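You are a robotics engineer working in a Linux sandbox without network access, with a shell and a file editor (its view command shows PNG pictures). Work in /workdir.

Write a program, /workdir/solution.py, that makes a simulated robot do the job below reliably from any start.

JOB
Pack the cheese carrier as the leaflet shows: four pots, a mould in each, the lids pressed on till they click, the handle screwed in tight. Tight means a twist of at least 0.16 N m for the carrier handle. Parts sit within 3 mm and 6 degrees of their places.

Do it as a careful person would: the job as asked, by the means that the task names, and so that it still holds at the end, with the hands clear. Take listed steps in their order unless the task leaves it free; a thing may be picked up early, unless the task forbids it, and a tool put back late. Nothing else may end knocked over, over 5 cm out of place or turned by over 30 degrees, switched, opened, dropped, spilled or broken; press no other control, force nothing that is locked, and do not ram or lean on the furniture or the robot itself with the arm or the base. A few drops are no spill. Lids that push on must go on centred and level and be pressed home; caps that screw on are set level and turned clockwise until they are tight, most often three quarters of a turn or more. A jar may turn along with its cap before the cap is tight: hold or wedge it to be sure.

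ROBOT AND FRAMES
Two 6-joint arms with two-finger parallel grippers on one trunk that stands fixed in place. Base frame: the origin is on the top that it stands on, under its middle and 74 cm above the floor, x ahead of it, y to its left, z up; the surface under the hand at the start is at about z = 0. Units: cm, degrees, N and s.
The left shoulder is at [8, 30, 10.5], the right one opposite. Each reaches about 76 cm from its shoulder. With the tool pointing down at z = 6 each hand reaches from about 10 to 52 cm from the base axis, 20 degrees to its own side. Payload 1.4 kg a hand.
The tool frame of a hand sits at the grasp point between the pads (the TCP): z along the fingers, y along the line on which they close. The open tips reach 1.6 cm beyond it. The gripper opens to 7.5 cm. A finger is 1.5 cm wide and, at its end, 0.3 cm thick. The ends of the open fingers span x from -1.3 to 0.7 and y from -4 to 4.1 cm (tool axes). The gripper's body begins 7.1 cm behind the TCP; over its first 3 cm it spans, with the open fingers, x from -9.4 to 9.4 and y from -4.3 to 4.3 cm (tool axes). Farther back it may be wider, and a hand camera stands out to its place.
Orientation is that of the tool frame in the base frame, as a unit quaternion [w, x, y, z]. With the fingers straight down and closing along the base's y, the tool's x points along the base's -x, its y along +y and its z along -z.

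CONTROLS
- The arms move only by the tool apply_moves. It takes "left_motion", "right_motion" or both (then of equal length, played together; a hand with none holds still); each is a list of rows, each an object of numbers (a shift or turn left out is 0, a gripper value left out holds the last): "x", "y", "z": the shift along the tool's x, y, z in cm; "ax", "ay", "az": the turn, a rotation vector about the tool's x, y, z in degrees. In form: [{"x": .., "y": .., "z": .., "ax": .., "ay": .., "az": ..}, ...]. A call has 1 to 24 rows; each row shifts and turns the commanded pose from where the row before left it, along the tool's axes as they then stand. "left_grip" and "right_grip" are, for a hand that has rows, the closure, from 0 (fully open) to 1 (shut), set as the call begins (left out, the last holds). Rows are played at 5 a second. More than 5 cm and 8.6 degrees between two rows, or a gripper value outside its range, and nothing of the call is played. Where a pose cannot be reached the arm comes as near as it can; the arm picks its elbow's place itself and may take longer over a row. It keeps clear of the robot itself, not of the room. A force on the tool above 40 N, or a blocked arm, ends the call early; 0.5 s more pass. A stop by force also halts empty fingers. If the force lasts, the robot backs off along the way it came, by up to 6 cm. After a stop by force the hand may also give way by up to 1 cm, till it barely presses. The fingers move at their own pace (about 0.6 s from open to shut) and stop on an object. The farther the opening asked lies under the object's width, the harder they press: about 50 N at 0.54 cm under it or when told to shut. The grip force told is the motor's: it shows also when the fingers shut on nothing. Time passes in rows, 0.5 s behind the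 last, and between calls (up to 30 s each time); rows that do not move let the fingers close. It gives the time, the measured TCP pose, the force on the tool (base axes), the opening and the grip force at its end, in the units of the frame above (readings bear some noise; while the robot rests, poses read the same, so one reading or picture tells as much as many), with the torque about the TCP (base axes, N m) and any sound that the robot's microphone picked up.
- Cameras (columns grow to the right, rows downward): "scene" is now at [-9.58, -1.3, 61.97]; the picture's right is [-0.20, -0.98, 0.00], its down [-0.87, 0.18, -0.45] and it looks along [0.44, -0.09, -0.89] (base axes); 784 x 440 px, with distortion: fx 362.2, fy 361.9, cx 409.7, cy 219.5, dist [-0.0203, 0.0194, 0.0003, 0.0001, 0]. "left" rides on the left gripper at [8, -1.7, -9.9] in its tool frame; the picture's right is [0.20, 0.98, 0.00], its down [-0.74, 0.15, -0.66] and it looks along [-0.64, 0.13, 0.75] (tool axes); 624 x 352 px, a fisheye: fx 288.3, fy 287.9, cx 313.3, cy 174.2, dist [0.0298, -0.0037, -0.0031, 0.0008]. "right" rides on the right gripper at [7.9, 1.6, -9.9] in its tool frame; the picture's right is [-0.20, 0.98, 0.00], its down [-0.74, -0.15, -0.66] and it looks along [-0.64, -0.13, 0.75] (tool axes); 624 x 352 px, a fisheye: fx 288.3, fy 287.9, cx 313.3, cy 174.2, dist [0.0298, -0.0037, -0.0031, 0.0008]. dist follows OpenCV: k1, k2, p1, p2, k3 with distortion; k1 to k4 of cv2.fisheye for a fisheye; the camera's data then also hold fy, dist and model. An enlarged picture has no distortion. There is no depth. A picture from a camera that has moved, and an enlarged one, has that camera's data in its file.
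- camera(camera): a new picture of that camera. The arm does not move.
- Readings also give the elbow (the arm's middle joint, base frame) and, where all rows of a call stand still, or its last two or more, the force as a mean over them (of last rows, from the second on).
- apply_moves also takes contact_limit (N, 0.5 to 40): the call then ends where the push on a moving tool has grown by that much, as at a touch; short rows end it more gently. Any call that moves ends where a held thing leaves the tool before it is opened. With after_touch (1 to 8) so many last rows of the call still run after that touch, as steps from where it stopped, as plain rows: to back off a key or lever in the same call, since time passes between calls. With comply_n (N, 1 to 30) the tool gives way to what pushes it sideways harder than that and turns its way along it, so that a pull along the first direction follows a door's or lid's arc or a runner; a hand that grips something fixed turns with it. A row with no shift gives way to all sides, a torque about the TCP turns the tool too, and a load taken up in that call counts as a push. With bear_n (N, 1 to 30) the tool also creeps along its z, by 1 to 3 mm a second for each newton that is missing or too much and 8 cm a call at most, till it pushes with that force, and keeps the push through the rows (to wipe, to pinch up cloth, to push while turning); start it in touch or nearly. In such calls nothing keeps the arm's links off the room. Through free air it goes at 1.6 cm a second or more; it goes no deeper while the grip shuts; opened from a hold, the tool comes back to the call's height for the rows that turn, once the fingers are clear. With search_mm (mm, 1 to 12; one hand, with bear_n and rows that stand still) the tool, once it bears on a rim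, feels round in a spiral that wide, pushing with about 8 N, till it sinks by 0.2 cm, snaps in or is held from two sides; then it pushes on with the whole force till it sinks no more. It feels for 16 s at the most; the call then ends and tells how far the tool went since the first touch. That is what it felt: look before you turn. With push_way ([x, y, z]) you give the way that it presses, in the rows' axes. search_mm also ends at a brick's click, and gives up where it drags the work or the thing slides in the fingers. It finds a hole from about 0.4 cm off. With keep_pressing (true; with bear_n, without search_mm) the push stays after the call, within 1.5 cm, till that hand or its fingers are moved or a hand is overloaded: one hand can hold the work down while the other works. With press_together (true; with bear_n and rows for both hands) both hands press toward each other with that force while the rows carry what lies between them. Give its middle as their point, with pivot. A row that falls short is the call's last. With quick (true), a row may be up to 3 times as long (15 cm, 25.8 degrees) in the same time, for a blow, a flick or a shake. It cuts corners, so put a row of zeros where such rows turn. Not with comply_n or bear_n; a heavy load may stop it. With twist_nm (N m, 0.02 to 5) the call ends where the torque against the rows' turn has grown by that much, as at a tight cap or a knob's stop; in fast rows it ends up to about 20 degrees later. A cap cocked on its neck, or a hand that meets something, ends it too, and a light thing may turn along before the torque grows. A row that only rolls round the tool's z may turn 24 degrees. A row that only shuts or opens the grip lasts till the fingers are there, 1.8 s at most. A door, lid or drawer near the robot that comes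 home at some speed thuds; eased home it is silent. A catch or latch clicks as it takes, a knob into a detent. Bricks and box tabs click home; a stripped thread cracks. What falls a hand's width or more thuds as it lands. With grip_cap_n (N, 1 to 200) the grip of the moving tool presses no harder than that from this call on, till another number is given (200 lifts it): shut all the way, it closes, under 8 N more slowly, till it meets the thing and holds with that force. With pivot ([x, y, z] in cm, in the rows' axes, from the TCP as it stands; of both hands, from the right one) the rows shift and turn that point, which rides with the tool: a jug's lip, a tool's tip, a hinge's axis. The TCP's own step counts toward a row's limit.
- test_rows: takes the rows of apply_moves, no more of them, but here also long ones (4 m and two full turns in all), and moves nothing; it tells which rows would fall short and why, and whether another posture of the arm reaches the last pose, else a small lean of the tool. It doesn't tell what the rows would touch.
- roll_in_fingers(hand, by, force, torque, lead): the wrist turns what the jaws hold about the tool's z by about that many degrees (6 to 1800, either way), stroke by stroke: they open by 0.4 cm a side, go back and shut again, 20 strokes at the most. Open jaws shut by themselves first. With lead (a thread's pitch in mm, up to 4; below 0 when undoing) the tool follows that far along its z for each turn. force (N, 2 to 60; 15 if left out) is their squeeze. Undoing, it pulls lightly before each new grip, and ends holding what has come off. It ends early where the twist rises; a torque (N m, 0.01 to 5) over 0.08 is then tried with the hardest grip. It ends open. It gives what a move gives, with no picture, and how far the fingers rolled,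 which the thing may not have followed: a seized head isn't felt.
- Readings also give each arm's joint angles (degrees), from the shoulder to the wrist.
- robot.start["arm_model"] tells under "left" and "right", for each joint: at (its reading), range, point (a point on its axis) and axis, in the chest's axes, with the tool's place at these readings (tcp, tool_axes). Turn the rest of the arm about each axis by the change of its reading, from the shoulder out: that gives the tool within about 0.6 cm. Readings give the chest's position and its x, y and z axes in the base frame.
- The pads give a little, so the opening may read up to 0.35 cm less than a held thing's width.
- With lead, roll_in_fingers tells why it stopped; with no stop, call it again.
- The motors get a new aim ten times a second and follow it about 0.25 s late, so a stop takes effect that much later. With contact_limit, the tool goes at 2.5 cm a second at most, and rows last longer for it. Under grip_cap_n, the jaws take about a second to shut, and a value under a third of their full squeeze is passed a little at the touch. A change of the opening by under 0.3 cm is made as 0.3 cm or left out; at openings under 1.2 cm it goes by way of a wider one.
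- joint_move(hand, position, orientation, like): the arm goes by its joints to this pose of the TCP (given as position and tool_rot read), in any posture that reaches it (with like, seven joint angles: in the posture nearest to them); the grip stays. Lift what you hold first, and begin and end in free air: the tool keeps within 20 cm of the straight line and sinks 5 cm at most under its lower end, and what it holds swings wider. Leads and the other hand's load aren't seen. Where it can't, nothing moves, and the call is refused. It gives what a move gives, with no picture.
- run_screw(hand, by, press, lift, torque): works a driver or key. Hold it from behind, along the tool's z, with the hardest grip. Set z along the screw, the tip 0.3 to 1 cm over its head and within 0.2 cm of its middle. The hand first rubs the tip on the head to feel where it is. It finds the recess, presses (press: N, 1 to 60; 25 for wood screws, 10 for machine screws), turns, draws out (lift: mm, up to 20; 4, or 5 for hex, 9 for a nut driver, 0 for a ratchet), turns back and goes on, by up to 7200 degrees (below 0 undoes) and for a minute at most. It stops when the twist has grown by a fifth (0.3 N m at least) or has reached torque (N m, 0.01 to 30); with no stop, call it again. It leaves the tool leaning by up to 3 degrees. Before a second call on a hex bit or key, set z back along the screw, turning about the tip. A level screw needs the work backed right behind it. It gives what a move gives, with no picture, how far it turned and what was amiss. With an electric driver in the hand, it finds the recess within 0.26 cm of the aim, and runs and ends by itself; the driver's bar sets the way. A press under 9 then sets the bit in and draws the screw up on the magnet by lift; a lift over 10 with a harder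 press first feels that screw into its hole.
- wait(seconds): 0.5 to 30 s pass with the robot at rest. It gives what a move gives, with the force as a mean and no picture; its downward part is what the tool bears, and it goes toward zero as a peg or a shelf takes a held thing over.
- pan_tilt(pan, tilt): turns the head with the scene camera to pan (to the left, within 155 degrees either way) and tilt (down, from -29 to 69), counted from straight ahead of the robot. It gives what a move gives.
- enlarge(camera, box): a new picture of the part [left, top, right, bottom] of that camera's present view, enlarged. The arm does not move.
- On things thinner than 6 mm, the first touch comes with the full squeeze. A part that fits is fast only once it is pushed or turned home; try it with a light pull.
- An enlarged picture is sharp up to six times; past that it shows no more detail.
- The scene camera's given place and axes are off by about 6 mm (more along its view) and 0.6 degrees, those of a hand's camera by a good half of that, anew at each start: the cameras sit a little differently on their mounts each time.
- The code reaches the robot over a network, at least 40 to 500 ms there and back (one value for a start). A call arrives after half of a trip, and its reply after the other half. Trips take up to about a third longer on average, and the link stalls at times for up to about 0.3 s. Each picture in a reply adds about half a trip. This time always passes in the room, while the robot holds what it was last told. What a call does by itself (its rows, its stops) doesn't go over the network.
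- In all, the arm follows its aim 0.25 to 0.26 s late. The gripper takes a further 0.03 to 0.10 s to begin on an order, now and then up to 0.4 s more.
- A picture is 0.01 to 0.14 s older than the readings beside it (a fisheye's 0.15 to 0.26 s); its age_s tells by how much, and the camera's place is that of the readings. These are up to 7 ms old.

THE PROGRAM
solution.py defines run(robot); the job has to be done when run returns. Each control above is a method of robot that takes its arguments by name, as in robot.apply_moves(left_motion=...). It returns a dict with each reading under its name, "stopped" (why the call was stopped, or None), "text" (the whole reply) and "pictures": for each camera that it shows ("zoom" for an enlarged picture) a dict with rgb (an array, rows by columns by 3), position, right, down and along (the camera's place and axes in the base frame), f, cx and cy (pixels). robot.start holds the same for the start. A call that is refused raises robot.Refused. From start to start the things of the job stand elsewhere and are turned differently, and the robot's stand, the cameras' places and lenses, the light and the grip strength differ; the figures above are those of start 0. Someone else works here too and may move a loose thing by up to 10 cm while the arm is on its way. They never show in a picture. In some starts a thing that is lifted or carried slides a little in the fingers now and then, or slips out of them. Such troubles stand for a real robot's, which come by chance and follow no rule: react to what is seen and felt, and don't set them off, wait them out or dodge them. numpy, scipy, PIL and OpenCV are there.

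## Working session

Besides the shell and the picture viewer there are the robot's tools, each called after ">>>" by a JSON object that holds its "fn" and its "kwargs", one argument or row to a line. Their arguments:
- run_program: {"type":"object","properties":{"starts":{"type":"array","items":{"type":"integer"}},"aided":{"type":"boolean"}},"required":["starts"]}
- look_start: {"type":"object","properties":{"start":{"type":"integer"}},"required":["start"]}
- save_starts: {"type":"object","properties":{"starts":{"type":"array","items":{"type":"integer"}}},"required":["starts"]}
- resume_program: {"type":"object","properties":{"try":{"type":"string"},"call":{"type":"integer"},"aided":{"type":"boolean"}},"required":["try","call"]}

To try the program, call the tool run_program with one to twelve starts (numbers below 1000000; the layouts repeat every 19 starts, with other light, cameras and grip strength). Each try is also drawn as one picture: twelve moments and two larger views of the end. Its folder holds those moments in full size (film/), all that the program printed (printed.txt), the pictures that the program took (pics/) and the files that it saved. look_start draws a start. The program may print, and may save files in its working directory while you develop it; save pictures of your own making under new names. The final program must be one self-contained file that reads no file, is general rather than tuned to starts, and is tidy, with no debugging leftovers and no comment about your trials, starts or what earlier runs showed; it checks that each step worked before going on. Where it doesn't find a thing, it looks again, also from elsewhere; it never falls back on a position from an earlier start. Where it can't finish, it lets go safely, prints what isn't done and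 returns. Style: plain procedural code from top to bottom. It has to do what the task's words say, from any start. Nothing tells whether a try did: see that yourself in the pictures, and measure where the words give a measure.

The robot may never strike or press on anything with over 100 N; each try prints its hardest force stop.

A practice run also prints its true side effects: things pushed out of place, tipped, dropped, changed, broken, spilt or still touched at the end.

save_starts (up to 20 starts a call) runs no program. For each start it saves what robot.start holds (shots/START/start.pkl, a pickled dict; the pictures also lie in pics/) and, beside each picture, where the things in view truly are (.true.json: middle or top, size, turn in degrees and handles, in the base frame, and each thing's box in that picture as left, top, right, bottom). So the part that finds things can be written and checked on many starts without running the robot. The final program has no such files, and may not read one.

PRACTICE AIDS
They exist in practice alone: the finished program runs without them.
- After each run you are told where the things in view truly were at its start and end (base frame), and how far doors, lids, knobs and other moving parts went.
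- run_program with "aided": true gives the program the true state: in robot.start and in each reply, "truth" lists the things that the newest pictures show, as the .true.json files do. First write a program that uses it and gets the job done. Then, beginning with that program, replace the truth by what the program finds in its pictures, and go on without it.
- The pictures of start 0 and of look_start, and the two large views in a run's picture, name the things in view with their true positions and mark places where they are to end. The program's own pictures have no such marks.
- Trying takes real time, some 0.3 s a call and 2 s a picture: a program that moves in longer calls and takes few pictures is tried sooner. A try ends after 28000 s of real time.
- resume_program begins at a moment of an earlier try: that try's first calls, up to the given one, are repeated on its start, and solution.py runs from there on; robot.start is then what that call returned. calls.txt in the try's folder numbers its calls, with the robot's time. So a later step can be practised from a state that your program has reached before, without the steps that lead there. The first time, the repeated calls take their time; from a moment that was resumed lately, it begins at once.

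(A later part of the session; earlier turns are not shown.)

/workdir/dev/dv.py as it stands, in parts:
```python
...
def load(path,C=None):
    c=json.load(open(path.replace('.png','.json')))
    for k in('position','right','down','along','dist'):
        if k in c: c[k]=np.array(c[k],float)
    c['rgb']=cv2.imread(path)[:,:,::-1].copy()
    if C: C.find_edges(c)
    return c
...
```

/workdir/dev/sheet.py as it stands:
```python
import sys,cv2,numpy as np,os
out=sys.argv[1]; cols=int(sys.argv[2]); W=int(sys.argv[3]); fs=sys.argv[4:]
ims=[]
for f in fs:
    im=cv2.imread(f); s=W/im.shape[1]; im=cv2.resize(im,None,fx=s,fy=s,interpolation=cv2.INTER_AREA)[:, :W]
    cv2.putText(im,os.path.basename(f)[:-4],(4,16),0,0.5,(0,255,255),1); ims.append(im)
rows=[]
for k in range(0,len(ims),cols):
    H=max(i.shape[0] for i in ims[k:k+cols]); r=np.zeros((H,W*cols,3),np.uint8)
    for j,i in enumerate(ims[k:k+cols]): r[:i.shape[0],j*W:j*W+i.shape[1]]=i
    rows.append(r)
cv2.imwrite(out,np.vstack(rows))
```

View /tmp/s.jpg

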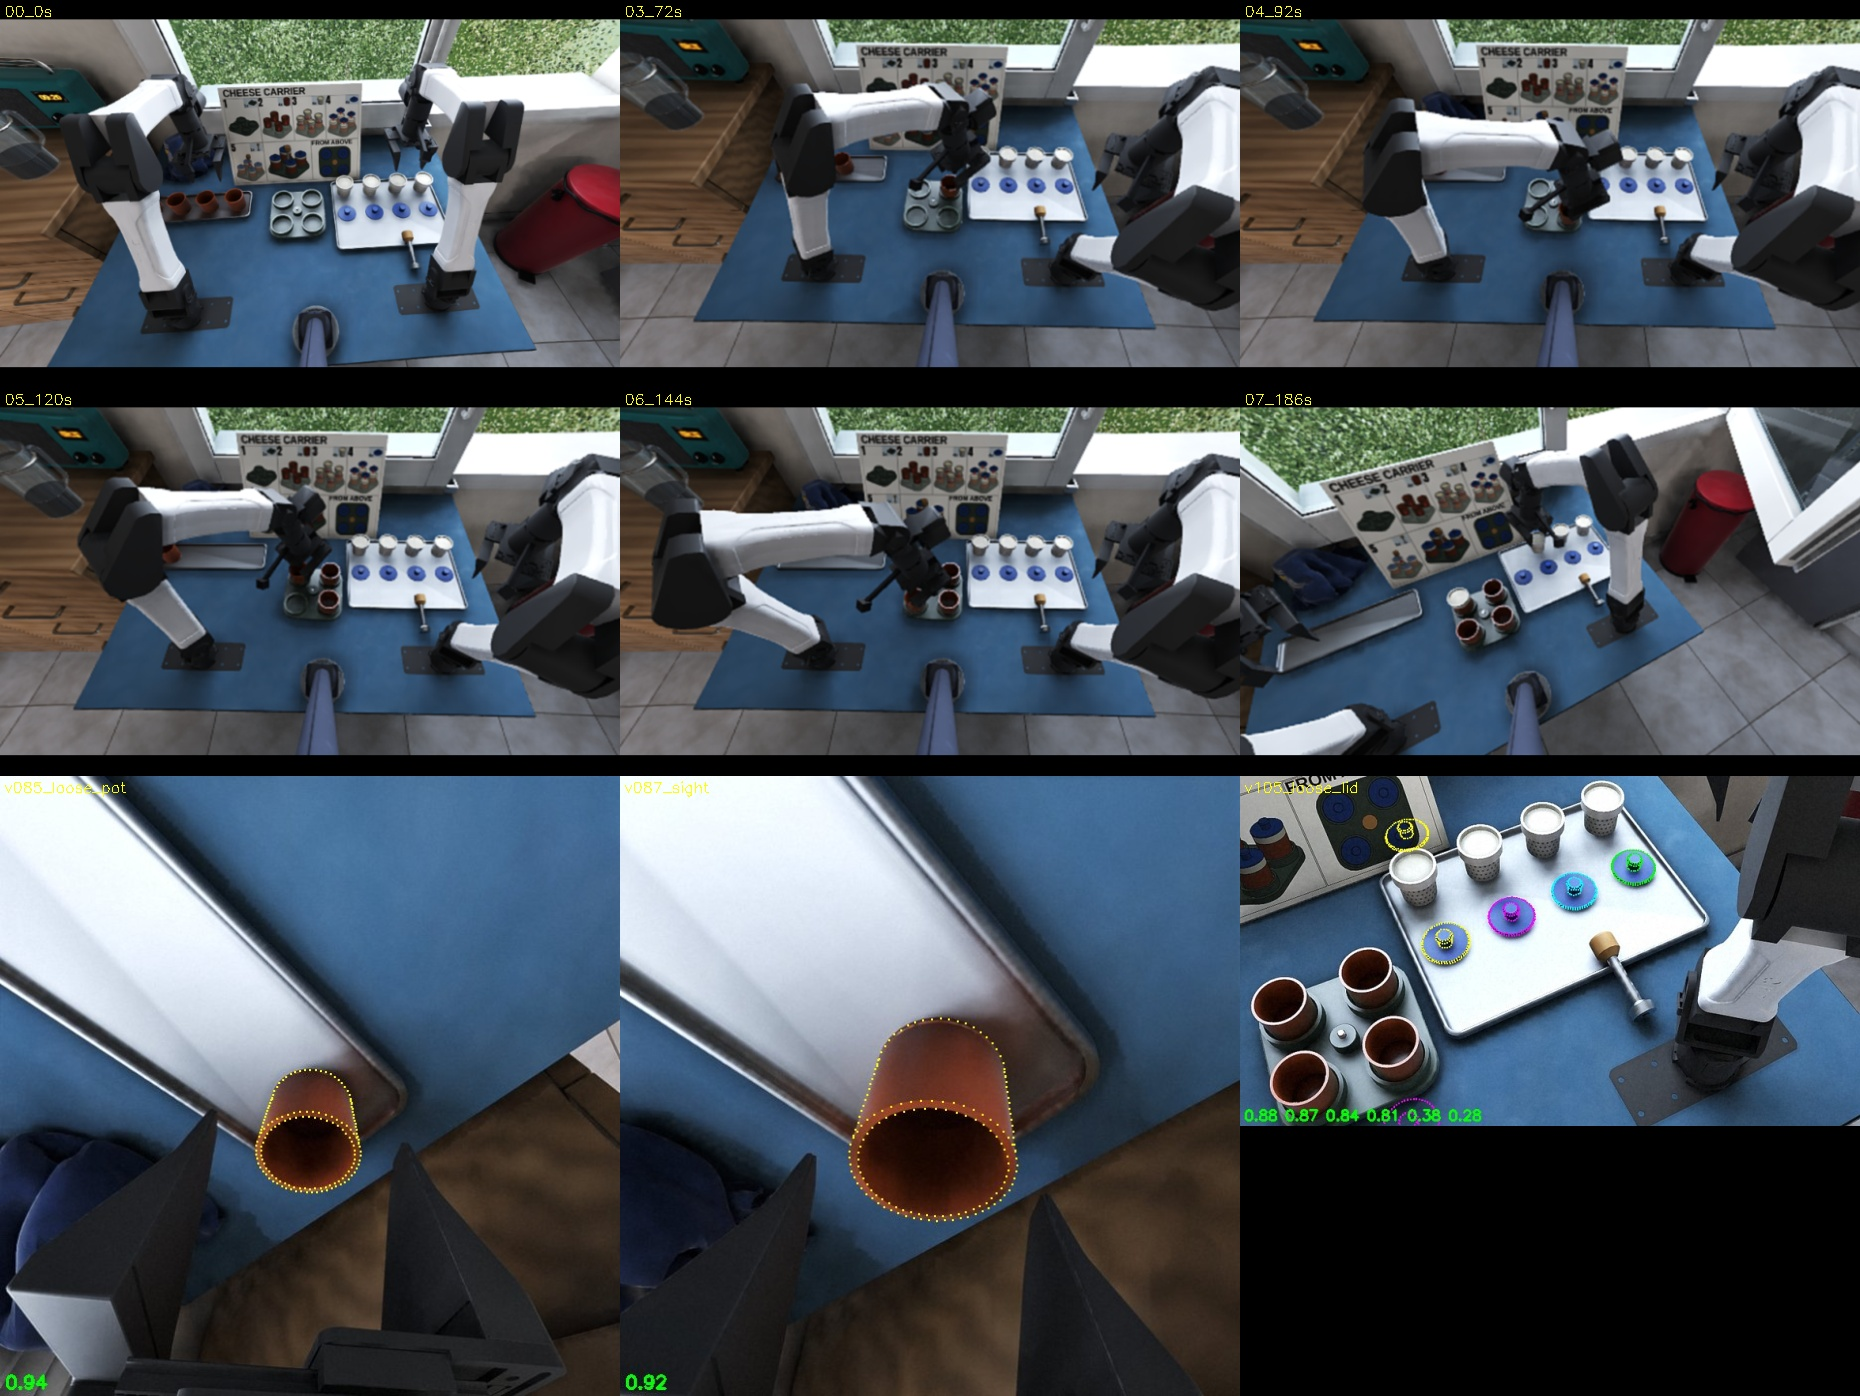

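```bash
cd /workdir/dev; awk '/^#34 /{p=1} /^#57 /{p=0} p' ../runs/012_start21/printed.txt | grep -v "level" | cut -c1-170; echo ....; awk '/^#115 /{p=1} /^#135 /{p=0} p' ../runs/012_start21/printed.txt | grep -v level | cut -c1-170; python sheet.py /tmp/s.jpg 3 620 ../runs/012_start21/v037_seat.jpg ../runs/012_start21/v042_seat.jpg ../runs/012_start21/v051_seat.jpg ../runs/012_start21/v119_seat.jpg ../runs/012_start21/v127_seat.jpg ../runs/012_start21/v134_check.jpg
```

```text
#34 t=48.2 w=108  left_motion=16 -> [29.26, -19.9, 9.58] F [2.7, -5.4, 0.4] T [0.03, 0.03, 0.05] w 5.19 30.6  
    v35 seat [ 29.15 -19.71   5.44] [ 0.02 -0.02  1.  ] fit 0.86/114; [ 33.77 -16.16   0.72] [-0. -0.  1.] fit 0.81/425
    below off [-0.    0.01  0.02] 0.87
#36 t=49.8 w=113  left_motion=1 -> [29.28, -20.49, 8.5] F [3.1, -4.9, -0.1] T [0.0, 0.02, -0.04] w 5.19 30.5  
    v37 seat [ 29.24 -20.39   4.35] [ 0.01 -0.01  1.  ] fit 0.86/115; [ 33.75 -16.16   0.99] [0. 0. 1.] fit 0.78/419
    below off [-0.02  0.03  0.05] 0.84
    hover error [-0.01  0.04 -0.48] [ 0.56 -0.63]
#38 t=51.3 w=120  left_motion=1 -> [29.21, -20.52, 8.44] F [1.2, -1.6, -0.7] T [0.06, 0.03, 0.01] w 5.19 30.4  
    mouth error [-0.04 -0.04 -0.04]
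#39 t=52.7 w=123  left_motion=4 contact_limit=10 -> [29.22, -20.4, 7.66] F [0.3, 0.3, 4.6] T [-0.04, 0.04, -0.01] w 5.19 30.0  
    seat error [-0.03  0.08  1.18]
#40 t=53.5 w=125  left_motion=1 -> [29.26, -20.45, 8.37] F [-2.2, 4.1, -2.3] T [-0.04, 0.03, 0.02] w 5.19 30.1  
#41 t=54.3 w=127  left_motion=1 -> [29.27, -20.51, 9.11] F [-0.8, 1.6, -2.6] T [-0.01, -0.05, -0.03] w 5.19 30.8  
    v42 seat [ 29.28 -20.48   4.97] [-0.    0.01  1.  ] fit 0.85/116; [ 33.81 -16.13   0.85] [-0. -0.  1.] fit 0.77/441
    below off [-0.02  0.03  0.05] 0.85
    hover error [-0.03 -0.07  0.27] [-0.21  0.47]
#43 t=56.0 w=132  left_motion=1 -> [29.26, -20.51, 8.39] F [-2.6, 4.7, -2.8] T [-0.01, -0.02, -0.03] w 5.19 30.6  
#44 t=56.8 w=134  left_motion=1 -> [29.37, -20.47, 7.98] F [1.0, -1.6, 0.2] T [0.06, 0.05, 0.01] w 5.19 29.9  
#45 t=57.8 w=136  left_motion=1 -> [29.21, -20.47, 8.16] F [-2.7, 3.5, -2.4] T [-0.05, 0.01, 0.0] w 5.19 30.5  
#46 t=58.6 w=137  left_motion=1 -> [29.48, -20.44, 8.2] F [-0.7, 1.8, -2.1] T [0.0, -0.02, 0.04] w 5.19 30.8  
    mouth error [ 0.17  0.03 -0.14]
#47 t=60.0 w=140  left_motion=4 contact_limit=10 -> [29.21, -20.42, 7.6] F [-1.4, 3.3, 3.1] T [0.02, 0.04, -0.02] w 5.19 30.5  
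    seat error [-0.1   0.05  1.26]
#48 t=61.0 w=142  left_motion=1 -> [29.16, -20.42, 8.15] F [-2.7, 5.6, -2.1] T [-0.04, -0.03, 0.02] w 5.19 30.7  
#49 t=61.8 w=144  left_motion=1 -> [29.38, -20.62, 9.06] F [-1.9, 1.3, -1.3] T [0.02, -0.01, -0.01] w 5.19 30.1  
#50 t=62.6 w=145  left_motion=1 -> [29.38, -20.55, 8.97] F [-0.5, -0.1, -0.9] T [0.0, -0.01, 0.01] w 5.19 30.1  
    v51 seat [ 29.35 -20.49   4.84] [0. 0. 1.] fit 0.86/115; [ 33.87 -16.11   0.85] [0. 0. 1.] fit 0.78/436
    below off [-0.01  0.01  0.02] 0.82
    hover error [-0.04 -0.08  0.16] [0.02 0.19]
#52 t=64.0 w=151  left_motion=1 -> [29.23, -20.3, 7.7] F [2.4, -4.1, 0.3] T [-0.02, 0.02, 0.02] w 5.19 30.3  
#53 t=64.8 w=154  left_motion=1 -> [29.37, -20.56, 8.53] F [1.3, -2.4, -1.0] T [0.0, 0.03, -0.01] w 5.19 30.8  
#54 t=65.6 w=155  left_motion=1 -> [29.54, -20.53, 8.45] F [0.4, -1.6, 0.3] T [-0.01, 0.03, 0.0] w 5.19 30.1  
#55 t=66.5 w=157  left_motion=1 -> [29.35, -20.33, 7.86] F [-3.2, 5.1, -1.3] T [-0.06, -0.03, 0.02] w 5.19 30.2  
    mouth error [-0.07  0.15 -0.45]
#56 t=67.8 w=159  left_motion=3 contact_limit=10 -> [29.48, -20.48, 7.75] F [-0.8, 0.3, 6.3] T [0.05, 0.0, 0.01] w 5.19 29.9  
    seat error [0.06 0.   1.44]
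....
#115 t=139.0 w=302  left_motion=16 -> [29.23, -19.96, 9.75] F [0.6, -0.5, -0.6] T [-0.01, -0.01, 0.03] w 5.17 30.8  
    v116 seat [ 29.22 -19.96   5.72] [ 0.01 -0.01  1.  ] fit 0.87/115; [ 33.73 -16.13   0.83] [-0. -0.  1.] fit 0.80/441
    below off [-0.03  0.05  0.08] 0.79
#117 t=140.6 w=307  left_motion=1 -> [29.19, -20.31, 8.26] F [-0.3, 1.6, -0.6] T [0.05, 0.02, -0.02] w 5.17 30.1  
#118 t=141.4 w=309  left_motion=1 -> [29.23, -20.34, 8.68] F [2.5, -4.5, 1.0] T [0.03, 0.0, 0.0] w 5.17 30.0  
    v119 seat [ 29.23 -20.49   4.68] [ 0.01 -0.01  1.  ] fit 0.87/114; [ 33.77 -16.25   1.05] [0. 0. 1.] fit 0.79/420
    below off [-0.01  0.01  0.02] 0.84
    hover error [-0.09  0.09 -0.19] [ 0.41 -0.3 ]
#120 t=142.9 w=314  left_motion=1 -> [29.4, -20.43, 8.56] F [2.0, -4.1, 0.8] T [0.04, 0.02, 0.01] w 5.17 30.6  
#121 t=143.8 w=315  left_motion=1 -> [29.23, -20.41, 8.29] F [2.0, -4.5, 0.7] T [0.02, -0.01, -0.02] w 5.17 30.2  
#122 t=144.6 w=317  left_motion=1 -> [29.26, -20.38, 8.34] F [0.2, 1.4, -1.1] T [-0.02, 0.0, -0.01] w 5.17 30.1  
    mouth error [-0.03  0.03 -0.03]
#123 t=146.0 w=319  left_motion=4 contact_limit=10 -> [29.17, -20.3, 7.54] F [1.0, -0.1, 5.5] T [0.02, -0.02, -0.02] w 5.17 30.3  
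    seat error [-0.12  0.11  1.17]
#124 t=146.8 w=321  left_motion=1 -> [29.17, -20.25, 8.09] F [-1.3, 2.9, -1.8] T [0.0, -0.01, 0.01] w 5.17 30.5  
#125 t=147.7 w=322  left_motion=1 -> [29.36, -20.58, 9.1] F [0.5, -0.5, 0.0] T [-0.02, -0.01, 0.01] w 5.17 29.8  
#126 t=148.5 w=324  left_motion=1 -> [29.28, -20.43, 8.93] F [-0.5, 3.0, -1.6] T [-0.01, 0.03, 0.01] w 5.17 30.3  
    v127 seat [ 29.33 -20.61   4.92] [-0.    0.01  1.  ] fit 0.86/113; [ 33.74 -16.13   0.82] [-0. -0.  1.] fit 0.78/450
    below off [-0.02  0.03  0.05] 0.79
    hover error [ 0.05 -0.17  0.25] [-0.19  0.54]
#128 t=149.9 w=329  left_motion=1 -> [29.19, -20.39, 8.13] F [-0.6, 3.8, -2.4] T [-0.02, -0.02, 0.0] w 5.17 30.7  
#129 t=150.7 w=331  left_motion=1 -> [29.27, -20.28, 8.26] F [1.3, -2.0, 0.9] T [0.04, -0.04, -0.01] w 5.17 30.7  
#130 t=151.5 w=332  left_motion=1 -> [29.21, -20.31, 8.16] F [-0.4, 1.0, -0.7] T [0.03, 0.01, -0.05] w 5.17 30.7  
    mouth error [-0.04 -0.01 -0.02]
#131 t=153.2 w=336  left_motion=4 contact_limit=10 -> [29.26, -20.23, 6.3] F [1.4, -0.9, 1.4] T [0.04, 0.07, -0.02] w 5.17 30.6 STOP stopped in row 4 (left hand): the for
    seat error [0.01 0.07 0.12]
#132 t=154.2 w=337  left_motion=1 left_grip=0.08 grip_cap_n=200 -> [29.28, -20.29, 6.32] F [0.3, -1.3, 0.9] T [0.0, 0.02, 0.02] w 6.87 0.1  
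#133 t=155.6 w=339  left_motion=4 -> [29.01, -19.71, 9.31] F [-0.2, 0.1, 0.4] T [0.0, -0.03, 0.0] w 6.87 0.0  
    v134 check [ 29.27 -20.46   2.29] [0. 0. 1.] fit 0.95/130; [ 33.7  -16.11   0.87] [0. 0. 1.] fit 0.80/429
    CHECK pot [ 0.01 -0.02  0.02] [0.01 0.21]
SAVED pot 134
```

View /tmp/s.jpg

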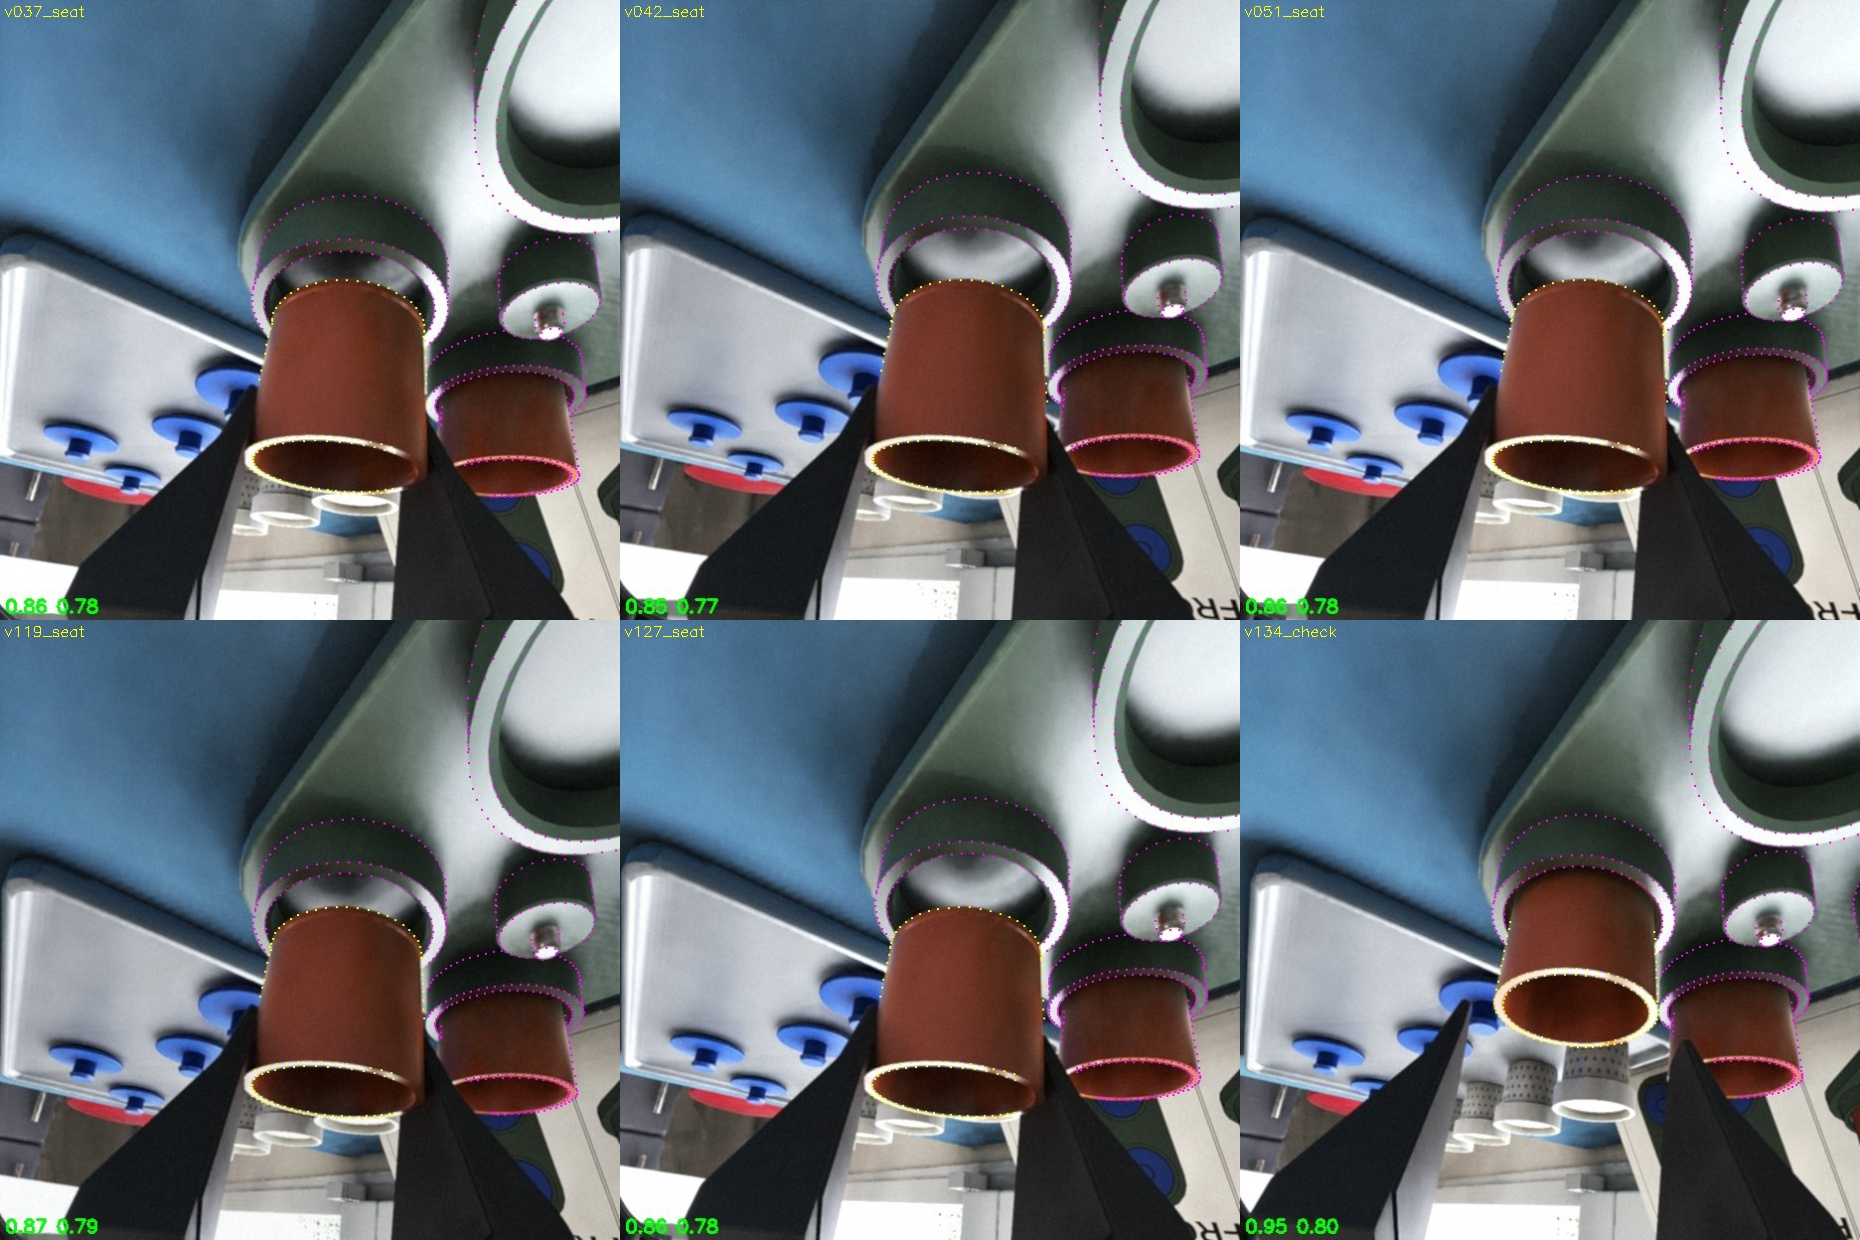

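```bash
cd /workdir/dev; python - <<'E'
import json
d=json.load(open('../shots/3/pics/000_scene.true.json'))
print([k for k in d]); 
for t in d['things']: print(t)
E
grep -n "aided\|truth" ../runs/*/printed.txt | head -3; cat lint.py
```

```text
['time_s', 'things']
{'name': 'cheese carrier', 'centre': [33.7, 4.2, 1.9], 'size': [16.4, 16.4, 3.8], 'yaw': -96.0, 'tilt': 0, 'foot_top_z': [0.0, 3.8], 'box': [383, 232, 457, 299]}
{'name': 'cheese pot', 'centre': [33.1, 48.3, 3.1], 'size': [5.4, 5.3, 5.0], 'yaw': -82.0, 'tilt': 0, 'foot_top_z': [0.6, 5.6]}
{'name': 'cheese mould', 'centre': [39.8, -10.9, 3.2], 'size': [5.4, 5.3, 5.2], 'yaw': -90.0, 'tilt': 0, 'foot_top_z': [0.6, 5.8], 'box': [474, 232, 497, 259]}
{'name': 'cheese pot', 'centre': [34.3, 40.0, 3.1], 'size': [5.4, 5.3, 5.0], 'yaw': -82.0, 'tilt': 0, 'foot_top_z': [0.6, 5.6], 'box': [271, 224, 298, 251]}
{'name': 'cheese mould', 'centre': [39.8, -19.3, 3.2], 'size': [5.4, 5.3, 5.2], 'yaw': -90.0, 'tilt': 0, 'foot_top_z': [0.6, 5.8], 'box': [507, 236, 532, 264]}
{'name': 'cheese pot', 'centre': [35.5, 31.7, 3.1], 'size': [5.4, 5.3, 5.0], 'yaw': -82.0, 'tilt': 0, 'foot_top_z': [0.6, 5.6], 'box': [304, 224, 329, 252]}
{'name': 'cheese mould', 'centre': [38.1, -27.2, 3.2], 'size': [5.4, 5.3, 5.2], 'yaw': 51.0, 'tilt': 0, 'foot_top_z': [0.6, 5.8], 'box': [540, 246, 568, 273]}
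{'name': 'cheese pot', 'centre': [36.6, 23.4, 3.1], 'size': [5.4, 5.3, 5.0], 'yaw': -82.0, 'tilt': 0, 'foot_top_z': [0.6, 5.6], 'box': [338, 225, 360, 252]}
{'name': 'cheese mould', 'centre': [39.8, -36.1, 3.2], 'size': [5.4, 5.3, 5.2], 'yaw': -90.0, 'tilt': 0, 'foot_top_z': [0.6, 5.8], 'box': [576, 245, 606, 273]}
{'name': 'cheese lid', 'centre': [31.3, -10.9, 1.7], 'size': [5.5, 5.5, 2.2], 'yaw': -90.0, 'tilt': 0, 'foot_top_z': [0.6, 2.8], 'box': [471, 270, 495, 291]}
{'name': 'cheese lid', 'centre': [31.3, -19.3, 1.7], 'size': [5.5, 5.5, 2.2], 'yaw': -90.0, 'tilt': 0, 'foot_top_z': [0.6, 2.8], 'box': [507, 274, 531, 296]}
{'name': 'cheese lid', 'centre': [28.0, -27.0, 1.7], 'size': [5.5, 5.5, 2.2], 'yaw': 107.0, 'tilt': 0, 'foot_top_z': [0.6, 2.8], 'box': [542, 291, 568, 314]}
{'name': 'cheese lid', 'centre': [31.3, -36.1, 1.7], 'size': [5.5, 5.5, 2.2], 'yaw': -90.0, 'tilt': 0, 'foot_top_z': [0.6, 2.8], 'box': [580, 285, 607, 307]}
{'name': 'carrier handle', 'centre': [23.4, -34.3, 2.1], 'size': [3.0, 3.0, 10.5], 'yaw': 87.0, 'tilt': 89, 'foot_top_z': [0.5, 3.6], 'box': [567, 313, 622, 337]}
{'name': 'steel tray', 'centre': [34.9, 35.9, 0.7], 'size': [33.5, 10.0, 1.4], 'yaw': -82.0, 'tilt': 0, 'foot_top_z': [0.0, 1.4], 'box': [267, 228, 369, 262]}
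{'name': 'steel tray', 'centre': [31.8, -23.5, 0.7], 'size': [33.5, 24.5, 1.4], 'yaw': -90.0, 'tilt': 0, 'foot_top_z': [0.0, 1.4], 'box': [463, 237, 621, 349]}
import ast,sys,builtins
src=open(sys.argv[1]).read(); t=ast.parse(src)
glob=set(dir(builtins))
for n in t.body:
    for x in ast.walk(n) if not isinstance(n,(ast.FunctionDef,ast.ClassDef)) else [n]:
        if isinstance(x,(ast.FunctionDef,ast.ClassDef)): glob.add(x.name)
        elif isinstance(x,ast.Name) and isinstance(x.ctx,ast.Store): glob.add(x.id)
        elif isinstance(x,ast.alias): glob.add((x.asname or x.name).split('.')[0])
used=set()
for n in t.body:
    loc=set()
    for x in ast.walk(n):
        if isinstance(x,ast.Name) and isinstance(x.ctx,ast.Store): loc.add(x.id)
        elif isinstance(x,ast.arg): loc.add(x.arg)
        elif isinstance(x,ast.FunctionDef): loc.add(x.name)
        elif isinstance(x,ast.ExceptHandler) and x.name: loc.add(x.name)
        elif isinstance(x,ast.alias): loc.add((x.asname or x.name).split('.')[0])
    loads={x.id for x in ast.walk(n) if isinstance(x,ast.Name) and isinstance(x.ctx,ast.Load)}
    used|=loads
    for u in loads-loc-glob: print('undefined',u,'in',getattr(n,'name',n.lineno))
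    if isinstance(n,ast.FunctionDef):
        for u in loc-loads-{n.name,'_'}: print('unused local',u,'in',n.name)
print('unused globals',glob-used-set(dir(builtins)))
print('long lines',[i+1 for i,l in enumerate(src.splitlines()) if len(l)>120 and not l.endswith('#D')])
```

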